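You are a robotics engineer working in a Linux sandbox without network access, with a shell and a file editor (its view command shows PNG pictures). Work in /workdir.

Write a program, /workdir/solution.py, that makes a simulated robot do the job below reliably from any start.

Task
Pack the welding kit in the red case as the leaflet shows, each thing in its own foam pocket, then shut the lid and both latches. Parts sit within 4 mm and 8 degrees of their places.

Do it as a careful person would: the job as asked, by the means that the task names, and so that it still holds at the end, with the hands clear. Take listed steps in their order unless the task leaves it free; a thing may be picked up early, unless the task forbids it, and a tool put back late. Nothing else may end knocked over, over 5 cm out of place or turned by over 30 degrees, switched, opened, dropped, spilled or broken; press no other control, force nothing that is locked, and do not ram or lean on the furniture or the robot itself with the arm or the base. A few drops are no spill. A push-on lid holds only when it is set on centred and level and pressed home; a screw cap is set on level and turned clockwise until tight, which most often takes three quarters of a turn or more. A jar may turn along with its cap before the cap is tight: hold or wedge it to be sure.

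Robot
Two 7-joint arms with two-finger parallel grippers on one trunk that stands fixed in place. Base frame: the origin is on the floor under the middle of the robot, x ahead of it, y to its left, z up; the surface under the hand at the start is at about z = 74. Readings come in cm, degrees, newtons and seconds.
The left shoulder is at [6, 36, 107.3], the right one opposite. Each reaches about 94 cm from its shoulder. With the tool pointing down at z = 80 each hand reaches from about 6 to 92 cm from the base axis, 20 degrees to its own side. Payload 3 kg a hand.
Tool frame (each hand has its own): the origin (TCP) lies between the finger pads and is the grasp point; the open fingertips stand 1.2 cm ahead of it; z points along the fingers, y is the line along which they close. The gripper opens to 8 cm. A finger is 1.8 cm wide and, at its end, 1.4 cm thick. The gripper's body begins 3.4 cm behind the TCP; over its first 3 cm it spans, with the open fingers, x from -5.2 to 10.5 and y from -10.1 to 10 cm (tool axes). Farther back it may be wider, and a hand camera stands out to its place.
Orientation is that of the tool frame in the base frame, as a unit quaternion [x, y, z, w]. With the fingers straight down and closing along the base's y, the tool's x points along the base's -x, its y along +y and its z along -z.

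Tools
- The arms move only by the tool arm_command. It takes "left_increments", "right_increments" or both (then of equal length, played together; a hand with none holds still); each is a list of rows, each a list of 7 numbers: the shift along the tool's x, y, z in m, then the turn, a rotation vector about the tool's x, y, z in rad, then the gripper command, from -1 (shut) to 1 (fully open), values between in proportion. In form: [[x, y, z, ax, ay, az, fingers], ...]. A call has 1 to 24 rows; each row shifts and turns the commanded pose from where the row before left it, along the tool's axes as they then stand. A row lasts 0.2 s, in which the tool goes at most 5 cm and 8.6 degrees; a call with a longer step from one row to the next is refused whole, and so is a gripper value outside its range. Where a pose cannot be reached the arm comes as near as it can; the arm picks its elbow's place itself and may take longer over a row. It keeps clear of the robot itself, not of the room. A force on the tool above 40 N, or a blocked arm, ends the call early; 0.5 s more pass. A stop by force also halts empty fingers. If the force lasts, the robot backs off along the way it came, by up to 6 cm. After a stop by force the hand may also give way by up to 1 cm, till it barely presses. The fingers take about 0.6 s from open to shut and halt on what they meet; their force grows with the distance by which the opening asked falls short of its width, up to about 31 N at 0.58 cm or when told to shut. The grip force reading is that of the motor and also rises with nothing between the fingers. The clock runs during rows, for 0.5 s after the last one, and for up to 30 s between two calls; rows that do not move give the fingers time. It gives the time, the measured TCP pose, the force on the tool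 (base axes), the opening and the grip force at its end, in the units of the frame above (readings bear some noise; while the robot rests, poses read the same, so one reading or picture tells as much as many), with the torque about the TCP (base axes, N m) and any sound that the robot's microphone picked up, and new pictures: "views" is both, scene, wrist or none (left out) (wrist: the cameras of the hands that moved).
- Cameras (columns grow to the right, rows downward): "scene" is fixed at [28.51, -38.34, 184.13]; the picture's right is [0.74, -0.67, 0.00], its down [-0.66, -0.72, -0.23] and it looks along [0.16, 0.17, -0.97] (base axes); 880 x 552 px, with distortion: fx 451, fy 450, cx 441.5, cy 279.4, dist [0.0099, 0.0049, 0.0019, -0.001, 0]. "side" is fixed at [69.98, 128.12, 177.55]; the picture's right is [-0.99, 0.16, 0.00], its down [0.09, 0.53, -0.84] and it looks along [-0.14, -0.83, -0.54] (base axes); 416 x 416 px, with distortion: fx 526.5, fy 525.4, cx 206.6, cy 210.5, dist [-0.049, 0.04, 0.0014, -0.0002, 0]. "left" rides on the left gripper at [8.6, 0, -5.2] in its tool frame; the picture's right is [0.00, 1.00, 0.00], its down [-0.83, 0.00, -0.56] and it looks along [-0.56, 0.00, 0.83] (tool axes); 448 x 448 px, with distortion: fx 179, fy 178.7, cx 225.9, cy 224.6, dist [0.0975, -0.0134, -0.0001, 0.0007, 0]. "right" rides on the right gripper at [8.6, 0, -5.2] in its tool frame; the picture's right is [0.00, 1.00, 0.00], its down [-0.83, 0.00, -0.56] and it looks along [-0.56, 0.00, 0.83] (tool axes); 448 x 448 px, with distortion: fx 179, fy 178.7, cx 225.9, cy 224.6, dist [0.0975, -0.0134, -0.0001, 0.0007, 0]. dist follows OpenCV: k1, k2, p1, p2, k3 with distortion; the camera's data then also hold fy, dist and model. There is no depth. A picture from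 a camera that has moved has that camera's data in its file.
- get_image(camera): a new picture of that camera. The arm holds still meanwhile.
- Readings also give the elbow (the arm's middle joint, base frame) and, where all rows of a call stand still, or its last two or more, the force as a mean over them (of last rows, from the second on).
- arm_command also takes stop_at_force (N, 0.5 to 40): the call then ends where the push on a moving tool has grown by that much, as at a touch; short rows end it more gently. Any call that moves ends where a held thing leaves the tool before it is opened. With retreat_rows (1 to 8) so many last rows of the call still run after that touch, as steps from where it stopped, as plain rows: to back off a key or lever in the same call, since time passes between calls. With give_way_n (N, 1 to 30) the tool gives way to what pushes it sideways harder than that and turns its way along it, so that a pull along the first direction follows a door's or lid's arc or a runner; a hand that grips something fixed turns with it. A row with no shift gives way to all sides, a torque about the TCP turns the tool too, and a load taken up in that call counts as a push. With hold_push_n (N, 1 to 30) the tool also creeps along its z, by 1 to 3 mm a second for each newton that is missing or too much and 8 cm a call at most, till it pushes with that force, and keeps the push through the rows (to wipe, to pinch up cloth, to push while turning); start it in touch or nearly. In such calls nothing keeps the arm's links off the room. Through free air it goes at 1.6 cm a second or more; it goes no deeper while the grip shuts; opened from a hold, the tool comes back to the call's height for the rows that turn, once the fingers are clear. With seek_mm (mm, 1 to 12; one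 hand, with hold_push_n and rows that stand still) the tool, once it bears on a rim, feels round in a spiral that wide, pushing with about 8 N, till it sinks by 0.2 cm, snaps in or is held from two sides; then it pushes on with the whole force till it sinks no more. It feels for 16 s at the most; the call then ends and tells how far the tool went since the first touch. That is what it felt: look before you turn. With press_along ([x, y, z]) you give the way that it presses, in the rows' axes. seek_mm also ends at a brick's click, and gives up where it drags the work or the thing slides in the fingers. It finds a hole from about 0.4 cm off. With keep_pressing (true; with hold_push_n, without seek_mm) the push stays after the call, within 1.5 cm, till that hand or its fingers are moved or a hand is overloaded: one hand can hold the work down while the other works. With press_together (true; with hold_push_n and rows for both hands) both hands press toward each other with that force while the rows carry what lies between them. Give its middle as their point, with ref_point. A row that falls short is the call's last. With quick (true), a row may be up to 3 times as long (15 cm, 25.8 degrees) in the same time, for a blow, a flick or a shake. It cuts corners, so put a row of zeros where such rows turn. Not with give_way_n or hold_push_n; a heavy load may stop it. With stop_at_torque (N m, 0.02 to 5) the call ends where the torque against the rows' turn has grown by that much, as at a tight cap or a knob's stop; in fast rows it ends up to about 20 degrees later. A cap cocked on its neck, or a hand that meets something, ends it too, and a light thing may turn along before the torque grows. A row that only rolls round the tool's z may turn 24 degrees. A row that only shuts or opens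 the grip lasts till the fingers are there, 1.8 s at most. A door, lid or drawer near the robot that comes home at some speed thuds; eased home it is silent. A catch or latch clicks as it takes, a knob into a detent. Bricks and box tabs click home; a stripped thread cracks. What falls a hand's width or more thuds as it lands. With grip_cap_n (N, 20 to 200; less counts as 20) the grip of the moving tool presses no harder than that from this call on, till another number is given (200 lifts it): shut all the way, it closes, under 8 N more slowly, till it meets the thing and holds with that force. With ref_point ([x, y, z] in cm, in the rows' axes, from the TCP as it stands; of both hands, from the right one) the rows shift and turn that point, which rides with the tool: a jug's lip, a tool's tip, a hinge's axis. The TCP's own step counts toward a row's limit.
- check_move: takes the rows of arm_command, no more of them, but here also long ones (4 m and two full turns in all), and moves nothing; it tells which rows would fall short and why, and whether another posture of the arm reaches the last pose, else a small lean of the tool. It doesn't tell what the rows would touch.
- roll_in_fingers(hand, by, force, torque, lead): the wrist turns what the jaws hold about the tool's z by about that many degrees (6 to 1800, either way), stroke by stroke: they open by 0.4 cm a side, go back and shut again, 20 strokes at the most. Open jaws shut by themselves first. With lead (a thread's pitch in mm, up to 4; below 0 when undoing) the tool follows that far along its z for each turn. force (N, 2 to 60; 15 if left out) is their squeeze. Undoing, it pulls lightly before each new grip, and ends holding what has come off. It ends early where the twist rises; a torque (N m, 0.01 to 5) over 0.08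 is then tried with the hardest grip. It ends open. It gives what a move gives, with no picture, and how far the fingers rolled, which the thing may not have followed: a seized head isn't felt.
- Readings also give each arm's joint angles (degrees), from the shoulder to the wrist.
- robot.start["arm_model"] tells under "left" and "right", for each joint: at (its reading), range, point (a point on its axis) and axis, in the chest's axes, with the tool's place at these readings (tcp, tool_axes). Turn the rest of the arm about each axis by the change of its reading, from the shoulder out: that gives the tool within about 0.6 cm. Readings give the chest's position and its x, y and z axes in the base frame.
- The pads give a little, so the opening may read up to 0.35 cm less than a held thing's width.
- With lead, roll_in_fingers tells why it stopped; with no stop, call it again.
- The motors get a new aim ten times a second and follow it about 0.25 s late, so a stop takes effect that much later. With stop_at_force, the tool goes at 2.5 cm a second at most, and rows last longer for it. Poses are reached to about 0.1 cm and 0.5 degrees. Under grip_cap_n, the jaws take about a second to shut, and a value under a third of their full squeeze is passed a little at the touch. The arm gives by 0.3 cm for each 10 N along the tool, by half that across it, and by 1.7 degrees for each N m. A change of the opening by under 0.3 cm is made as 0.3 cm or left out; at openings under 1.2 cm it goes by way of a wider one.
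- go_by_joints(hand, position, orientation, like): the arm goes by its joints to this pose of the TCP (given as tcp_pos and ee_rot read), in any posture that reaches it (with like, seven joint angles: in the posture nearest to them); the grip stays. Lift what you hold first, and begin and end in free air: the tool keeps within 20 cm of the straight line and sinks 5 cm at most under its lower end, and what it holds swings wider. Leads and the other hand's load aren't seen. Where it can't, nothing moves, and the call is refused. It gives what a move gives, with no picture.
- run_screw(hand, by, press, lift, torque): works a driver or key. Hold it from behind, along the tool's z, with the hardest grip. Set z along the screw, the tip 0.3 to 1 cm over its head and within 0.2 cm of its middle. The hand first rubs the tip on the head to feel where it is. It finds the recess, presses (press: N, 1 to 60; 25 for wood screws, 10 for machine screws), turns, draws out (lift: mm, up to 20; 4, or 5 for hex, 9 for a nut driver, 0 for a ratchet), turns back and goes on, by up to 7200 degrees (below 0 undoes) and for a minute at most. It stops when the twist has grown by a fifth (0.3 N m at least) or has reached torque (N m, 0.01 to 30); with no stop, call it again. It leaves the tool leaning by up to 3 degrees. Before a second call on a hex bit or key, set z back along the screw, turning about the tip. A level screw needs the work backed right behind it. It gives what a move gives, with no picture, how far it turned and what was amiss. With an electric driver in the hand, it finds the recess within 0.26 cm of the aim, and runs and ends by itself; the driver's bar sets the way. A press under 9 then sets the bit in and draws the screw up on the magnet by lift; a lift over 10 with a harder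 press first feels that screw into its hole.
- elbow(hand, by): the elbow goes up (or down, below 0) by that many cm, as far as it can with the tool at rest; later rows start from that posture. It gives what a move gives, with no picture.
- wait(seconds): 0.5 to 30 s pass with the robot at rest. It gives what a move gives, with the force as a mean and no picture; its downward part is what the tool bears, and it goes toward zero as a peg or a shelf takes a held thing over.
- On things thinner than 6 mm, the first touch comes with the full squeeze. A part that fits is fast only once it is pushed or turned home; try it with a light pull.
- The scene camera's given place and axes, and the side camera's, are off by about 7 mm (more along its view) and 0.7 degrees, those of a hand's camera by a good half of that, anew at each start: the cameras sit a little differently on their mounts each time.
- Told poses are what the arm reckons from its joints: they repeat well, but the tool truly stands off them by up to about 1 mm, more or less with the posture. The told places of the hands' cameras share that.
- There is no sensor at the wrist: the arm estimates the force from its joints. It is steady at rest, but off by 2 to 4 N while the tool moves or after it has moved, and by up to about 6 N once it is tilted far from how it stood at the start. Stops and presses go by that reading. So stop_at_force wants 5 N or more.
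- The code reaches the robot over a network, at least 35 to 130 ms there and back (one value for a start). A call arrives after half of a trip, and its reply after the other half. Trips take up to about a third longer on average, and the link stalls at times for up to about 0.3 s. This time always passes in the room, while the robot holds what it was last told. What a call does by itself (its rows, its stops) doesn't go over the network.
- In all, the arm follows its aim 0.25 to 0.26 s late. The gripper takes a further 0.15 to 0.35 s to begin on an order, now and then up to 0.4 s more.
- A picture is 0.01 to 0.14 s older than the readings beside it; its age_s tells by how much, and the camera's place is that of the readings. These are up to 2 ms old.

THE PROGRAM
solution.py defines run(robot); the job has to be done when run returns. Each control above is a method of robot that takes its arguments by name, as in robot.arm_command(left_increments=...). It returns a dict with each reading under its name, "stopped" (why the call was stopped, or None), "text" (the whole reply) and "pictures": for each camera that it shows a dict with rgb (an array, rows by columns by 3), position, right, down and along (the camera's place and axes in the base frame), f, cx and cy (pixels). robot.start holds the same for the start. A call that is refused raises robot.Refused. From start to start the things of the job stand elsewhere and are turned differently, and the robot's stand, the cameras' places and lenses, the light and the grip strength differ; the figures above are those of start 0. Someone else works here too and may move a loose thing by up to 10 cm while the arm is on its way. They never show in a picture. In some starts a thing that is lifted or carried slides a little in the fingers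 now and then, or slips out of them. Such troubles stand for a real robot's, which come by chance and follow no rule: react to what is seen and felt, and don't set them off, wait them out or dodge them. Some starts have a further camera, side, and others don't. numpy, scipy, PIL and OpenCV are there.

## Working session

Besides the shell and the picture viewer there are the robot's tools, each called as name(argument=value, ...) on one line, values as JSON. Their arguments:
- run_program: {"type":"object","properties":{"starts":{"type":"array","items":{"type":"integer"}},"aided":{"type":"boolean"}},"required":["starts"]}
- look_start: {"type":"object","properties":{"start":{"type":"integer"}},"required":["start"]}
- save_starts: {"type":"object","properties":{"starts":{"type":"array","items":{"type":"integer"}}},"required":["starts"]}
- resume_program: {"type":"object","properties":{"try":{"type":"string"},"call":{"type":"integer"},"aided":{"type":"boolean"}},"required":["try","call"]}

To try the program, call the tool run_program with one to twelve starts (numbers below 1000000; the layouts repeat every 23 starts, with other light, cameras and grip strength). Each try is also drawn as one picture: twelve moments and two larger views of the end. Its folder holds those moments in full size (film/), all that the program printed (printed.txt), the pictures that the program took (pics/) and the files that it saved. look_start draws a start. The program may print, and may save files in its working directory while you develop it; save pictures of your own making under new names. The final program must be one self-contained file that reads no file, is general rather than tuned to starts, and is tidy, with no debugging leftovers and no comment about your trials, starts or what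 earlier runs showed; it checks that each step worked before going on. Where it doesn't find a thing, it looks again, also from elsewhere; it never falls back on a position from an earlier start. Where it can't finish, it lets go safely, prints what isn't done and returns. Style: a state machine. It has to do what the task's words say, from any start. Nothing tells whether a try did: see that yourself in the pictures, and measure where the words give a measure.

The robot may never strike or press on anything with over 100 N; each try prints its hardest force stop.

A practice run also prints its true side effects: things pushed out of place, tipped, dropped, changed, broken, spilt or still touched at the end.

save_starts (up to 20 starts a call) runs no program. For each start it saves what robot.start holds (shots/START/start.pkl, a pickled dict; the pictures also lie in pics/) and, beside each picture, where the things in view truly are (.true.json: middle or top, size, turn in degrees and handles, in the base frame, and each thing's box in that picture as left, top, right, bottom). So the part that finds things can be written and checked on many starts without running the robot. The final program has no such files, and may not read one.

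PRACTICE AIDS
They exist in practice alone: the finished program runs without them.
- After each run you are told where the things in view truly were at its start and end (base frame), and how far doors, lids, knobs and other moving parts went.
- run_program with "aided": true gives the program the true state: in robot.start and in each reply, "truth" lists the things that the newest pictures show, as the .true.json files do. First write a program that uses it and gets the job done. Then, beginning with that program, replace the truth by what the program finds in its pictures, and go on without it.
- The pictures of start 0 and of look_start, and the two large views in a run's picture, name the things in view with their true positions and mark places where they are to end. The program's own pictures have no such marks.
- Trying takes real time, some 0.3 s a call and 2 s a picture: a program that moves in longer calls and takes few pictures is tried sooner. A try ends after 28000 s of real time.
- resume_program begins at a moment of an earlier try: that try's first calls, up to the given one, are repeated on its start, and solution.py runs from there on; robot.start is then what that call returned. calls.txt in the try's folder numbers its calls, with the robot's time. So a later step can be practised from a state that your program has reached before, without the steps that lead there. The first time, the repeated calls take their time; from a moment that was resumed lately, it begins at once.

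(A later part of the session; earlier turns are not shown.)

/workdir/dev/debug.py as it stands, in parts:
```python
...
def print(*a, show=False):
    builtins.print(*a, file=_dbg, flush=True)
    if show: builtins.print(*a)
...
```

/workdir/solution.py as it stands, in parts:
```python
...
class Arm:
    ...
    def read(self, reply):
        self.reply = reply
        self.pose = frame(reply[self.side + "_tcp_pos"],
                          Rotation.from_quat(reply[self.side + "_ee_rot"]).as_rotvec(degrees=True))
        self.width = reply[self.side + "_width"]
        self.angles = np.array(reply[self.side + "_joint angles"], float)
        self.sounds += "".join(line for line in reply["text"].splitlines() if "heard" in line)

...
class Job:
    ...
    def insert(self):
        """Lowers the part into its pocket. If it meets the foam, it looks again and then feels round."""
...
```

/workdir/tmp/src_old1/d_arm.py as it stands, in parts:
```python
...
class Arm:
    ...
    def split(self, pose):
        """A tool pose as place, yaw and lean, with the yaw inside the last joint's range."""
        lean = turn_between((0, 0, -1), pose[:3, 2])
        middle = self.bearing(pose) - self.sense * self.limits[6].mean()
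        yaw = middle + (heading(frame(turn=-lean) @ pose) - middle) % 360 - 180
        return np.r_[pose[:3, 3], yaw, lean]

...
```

View /workdir/tmp/ends.png

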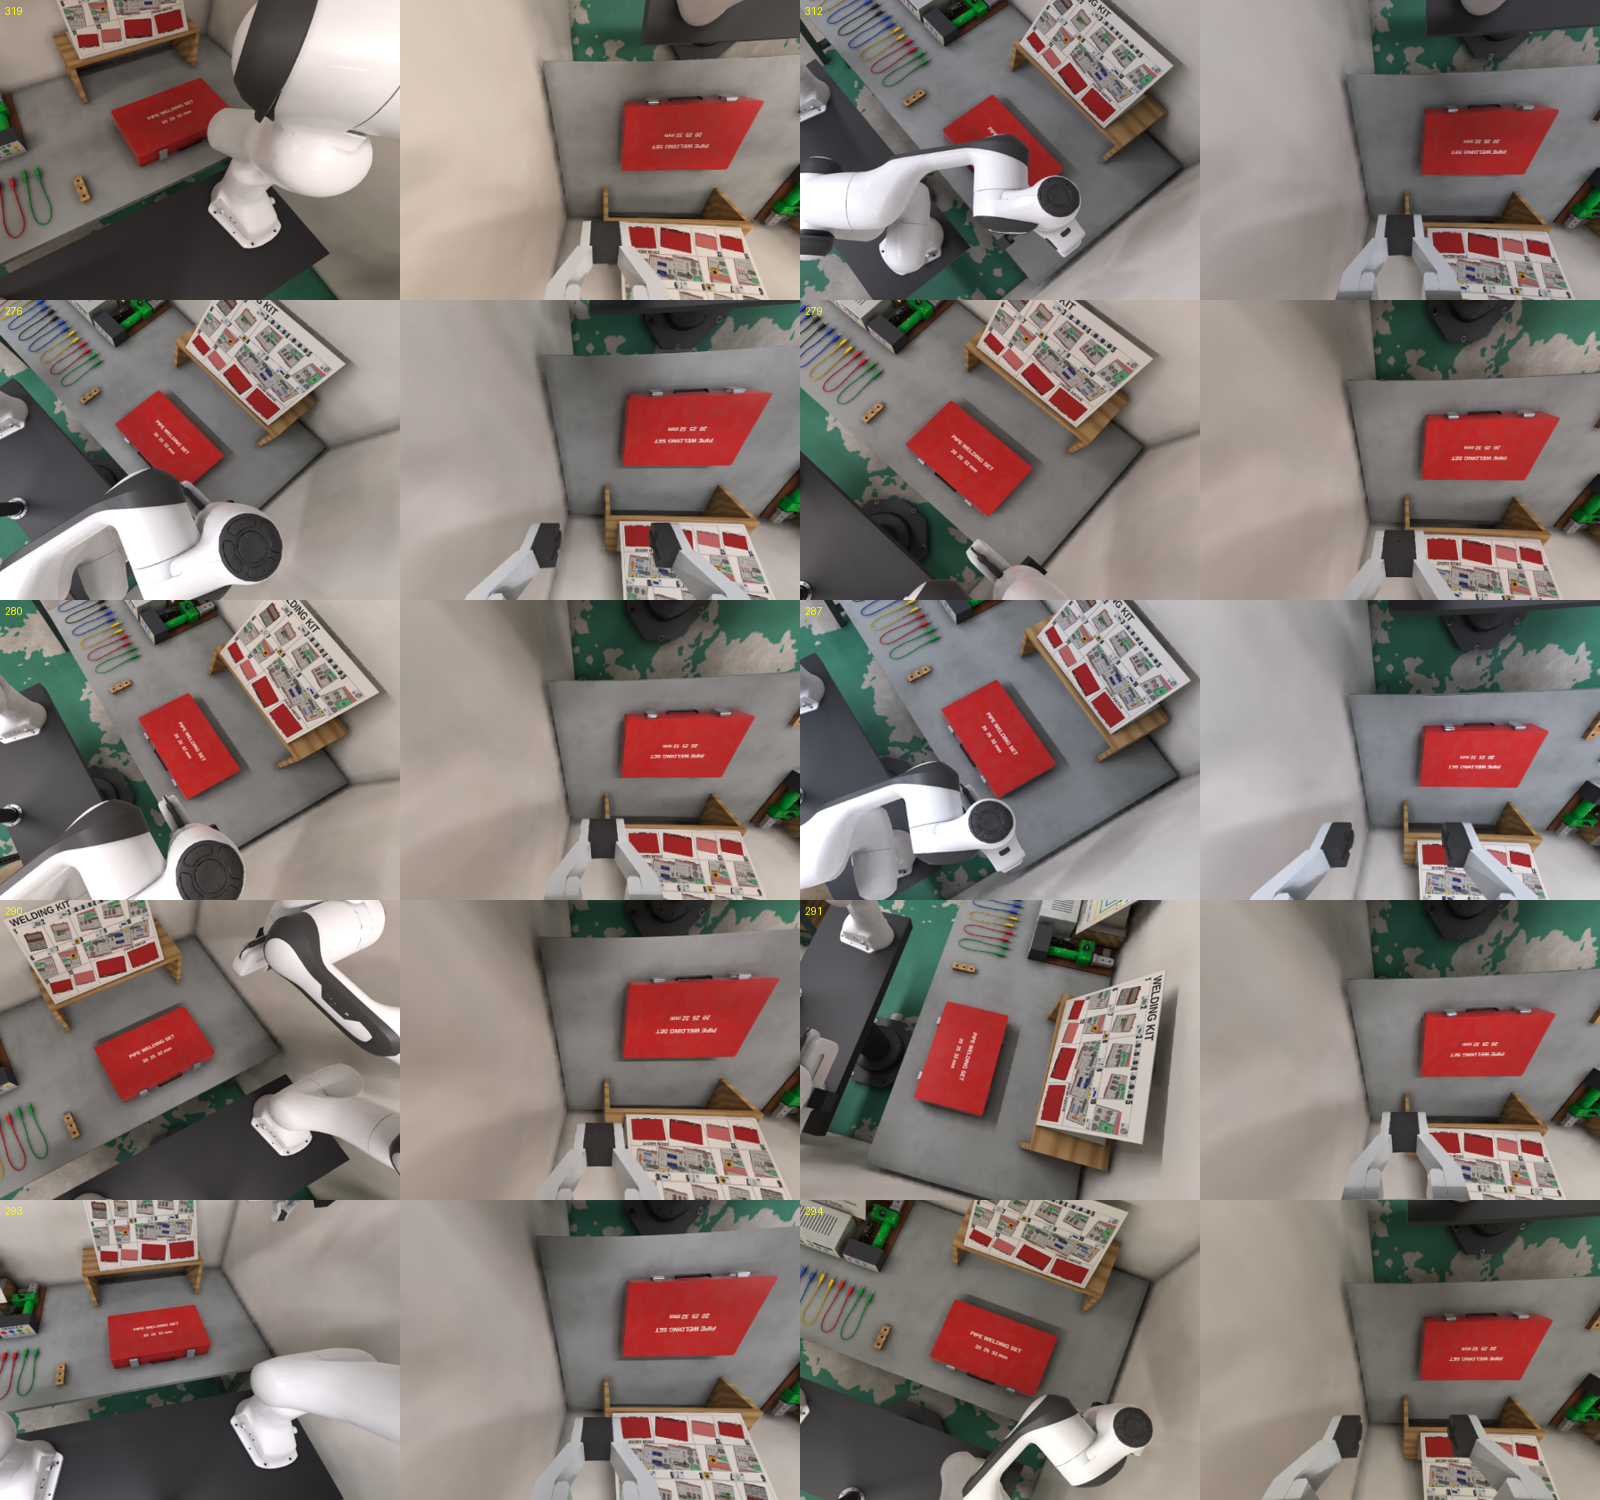

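View /workdir/tmp/full.png

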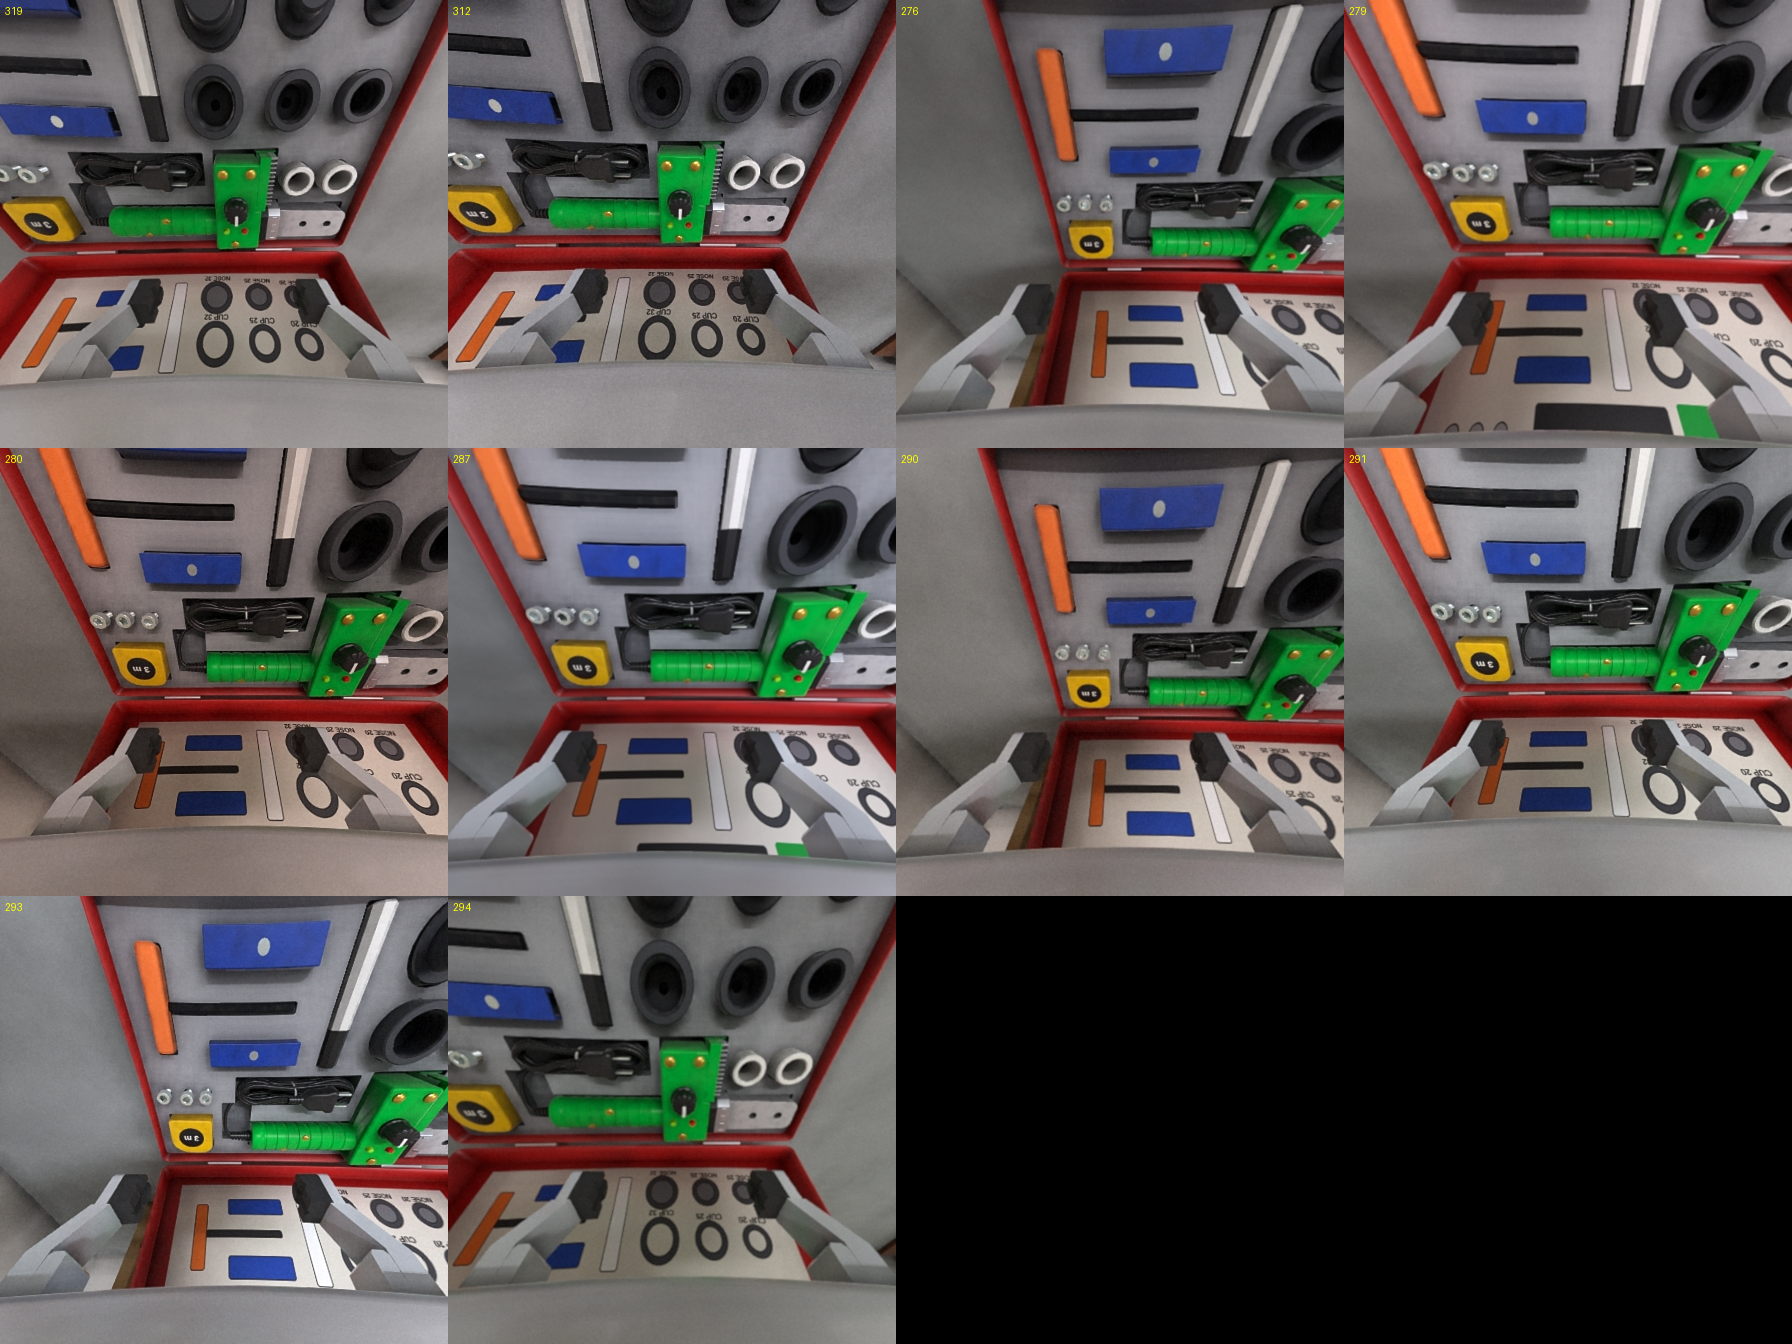

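```bash
cd /workdir; cat > tmp/t155.py <<'EOF'
import sys; sys.path.insert(0,'.')
import numpy as np, solution as S
sys.dont_write_bytecode=True
D={
319:"47.5 -30.6 38.5 -18.5 33.1 -18.5 38.6 -23.7 33.2 -23.8 38.7 -29.9 33.2 -30.0 44.4 -49.1 44.5 -46.9 44.8 -21.9 44.7 -18.2 40.1 -42.5 33.4 -42.6 49.9 -49.0 36.3 -35.2 36.7 -45.4",
312:"52.1 -25.8 43.3 -13.4 38.0 -13.4 43.3 -18.7 37.9 -18.6 43.3 -24.8 37.9 -24.8 48.7 -41.9 48.8 -44.3 48.8 -46.3 49.5 -17.0 49.5 -13.1 37.8 -37.4 44.6 -37.4 54.2 -44.1 41.0 -30.2",
276:"52.0 -15.7 43.3 -3.3 37.9 -3.3 43.3 -8.6 37.9 -8.6 43.3 -14.7 37.8 -14.7 48.6 -34.2 48.7 -32.0 48.7 -36.4 49.5 -3.2 49.5 -7.0 37.6 -27.5 44.5 -27.5 54.1 -34.1 41.0 -20.0",
279:"62.0 -5.6 53.2 6.8 47.9 6.7 53.3 1.5 47.9 1.4 53.4 -4.7 47.9 -4.7 58.8 -24.1 58.6 -26.3 58.7 -21.9 59.4 7.0 59.5 3.1 54.6 -17.5 47.7 -17.4 64.1 -24.0 50.9 -10.1",
280:"62.1 -5.6 53.4 6.7 47.9 6.8 53.4 1.4 47.9 1.5 53.3 -4.6 47.9 -4.6 58.8 -26.3 58.7 -24.1 58.7 -21.9 59.6 3.1 59.6 6.9 47.7 -17.3 54.6 -17.4 64.1 -24.1 50.8 -10.0",
287:"62.1 -15.6 53.3 -3.3 47.9 -3.3 53.4 -8.6 47.9 -8.6 53.4 -14.7 47.9 -14.7 58.7 -36.2 58.7 -34.0 58.7 -31.9 59.5 -6.9 59.5 -3.0 54.6 -27.3 47.8 -27.3 64.1 -34.0 50.9 -20.0",
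290:"52.2 -5.6 43.4 6.7 37.9 6.6 43.3 1.3 38.0 1.3 43.5 -4.8 38.0 -4.8 48.9 -21.8 48.9 -24.1 48.9 -26.2 49.6 3.1 49.5 6.9 44.8 -17.4 54.4 -24.0 41.1 -10.1 41.4 -20.3",
291:"62.1 -5.7 53.3 6.7 47.9 6.6 53.3 1.3 47.9 1.3 53.3 -4.7 47.9 -4.7 58.8 -22.0 58.6 -26.3 58.9 -24.1 59.5 3.0 59.4 6.9 47.8 -17.5 54.6 -17.5 64.2 -24.1 51.0 -10.0",
293:"52.1 -5.7 43.4 6.7 37.9 6.6 43.3 1.4 38.0 1.4 43.4 -4.8 37.9 -4.7 48.9 -24.0 48.8 -26.3 48.9 -22.0 49.6 6.9 49.6 3.1 44.6 -17.4 37.9 -17.4 54.2 -24.1 41.1 -10.1",
294:"57.0 -20.5 48.3 -8.2 42.9 -8.2 48.3 -13.6 43.0 -13.6 48.4 -19.6 42.9 -19.6 53.7 -36.8 53.8 -41.2 53.8 -38.9 54.4 -8.0 54.5 -11.8 42.8 -32.3 49.6 -32.2 59.2 -39.0 45.9 -25.0"}
P={s:np.array(v.split(),float).reshape(-1,2) for s,v in D.items()}
kinds=[k for k in vars(S).values() if isinstance(k,S.Kind)]+list(S.DIES)
attr=[a for a in vars(S.FOOT) if isinstance(getattr(S.FOOT,a),list) and getattr(S.FOOT,a) and getattr(S.FOOT,a)[0]==(-2.02,-8.27,90)][0]
seats=[(k.name,np.array(p[:2])) for k in {id(k):k for k in kinds}.values() for p in getattr(k,attr)]
dies=np.array([p for n,p in seats if 'die' in n and 'bolt' not in n])
ref=P[280]-P[280][1:7].mean(0)+dies.mean(0)
plain=np.array([p for n,p in seats if not any(w in n for w in('welder','marker','key'))])
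for s,p in P.items():
    q=p-p[1:7].mean(0)+dies.mean(0)
    for _ in range(4):
        d=np.linalg.norm(q[:,None]-plain,axis=2); m=d.min(1)<0.9; a,b=q[m],plain[d.argmin(1)][m]
        u,_,vt=np.linalg.svd((a-a.mean(0)).T@(b-b.mean(0))); q=(q-a.mean(0))@(u@vt)+b.mean(0)
    d=np.linalg.norm(q[:,None]-plain,axis=2).min(1)
    print(s,m.sum(),'worst mm',round(10*d[m].max(),1),'others',q[~m].round(1).tolist())
print([(n,p.round(1).tolist()) for n,p in seats if any(w in n for w in('welder','marker','key'))])
EOF
timeout 60 python tmp/t155.py; cmp solution.py runs/046_start319/solution.py && echo "solution.py is the tested file"
```

```text
solution.py is the tested file
Traceback (most recent call last):
  File "/workdir/tmp/t155.py", line 17, in <module>
    attr=[a for a in vars(S.FOOT) if isinstance(getattr(S.FOOT,a),list) and getattr(S.FOOT,a) and getattr(S.FOOT,a)[0]==(-2.02,-8.27,90)][0]
                                                                                                  ^^^^^^^^^^^^^^^^^^^^^^^^^^^^^^^^^^^^^^
ValueError: The truth value of an array with more than one element is ambiguous. Use a.any() or a.all()
```

```bash
cd /workdir; grep -n "^class Kind" -A14 solution.py; python - <<'EOF'
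import re
s=open('tmp/t155.py').read()
s=re.sub(r"attr=\[.*\n","attr=[a for a,v in vars(S.FOOT).items() if repr(v).startswith('[(-2.02, -8.27')][0]\n",s)
open('tmp/t155.py','w').write(s)
EOF
timeout 60 python tmp/t155.py
```

```text
390:class Kind:
391-    """A sort of part, with its pockets (x, y, yaw). It looks the same after a turn by repeat.
392-
393-    Pressed on at one of its tops, it can be drawn along the bench toward one of the headings in pulls.
394-    After a fall it is tilted by at most topple, or else looks just as if it were; on its side, by lying.
395-    It is then held by one of its cores, and may be let go with a tilt of up to sway.
396-    """
397-    name: str
398-    solids: list
399-    grips: list
400-    pockets: list
401-    depth: float = 1.6
402-    repeat: float = 0.0
403-    outlines: list = None
404-    focus: float = 1.3
319 13 worst mm 1.2 others [[5.6, 3.5], [-5.7, -0.9], [-5.5, -11.1]]
312 14 worst mm 1.3 others [[5.5, 3.4], [-5.6, -1.0]]
276 14 worst mm 0.9 others [[5.5, 3.5], [-5.5, -0.8]]
279 14 worst mm 1.5 others [[5.5, 3.5], [-5.6, -1.0]]
280 14 worst mm 0.9 others [[5.5, 3.5], [-5.8, -0.9]]
287 14 worst mm 1.0 others [[5.6, 3.5], [-5.7, -0.9]]
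290 13 worst mm 1.4 others [[5.6, 3.5], [-5.6, -0.9], [-5.4, -11.1]]
291 14 worst mm 2.0 others [[5.6, 3.5], [-5.6, -0.8]]
293 14 worst mm 1.3 others [[5.5, 3.4], [-5.5, -0.9]]
294 14 worst mm 1.3 others [[5.4, 3.5], [-5.7, -1.0]]
[('welder', [5.6, 3.5]), ('marker', [-5.6, -1.0]), ('key', [-5.4, -16.3])]
```

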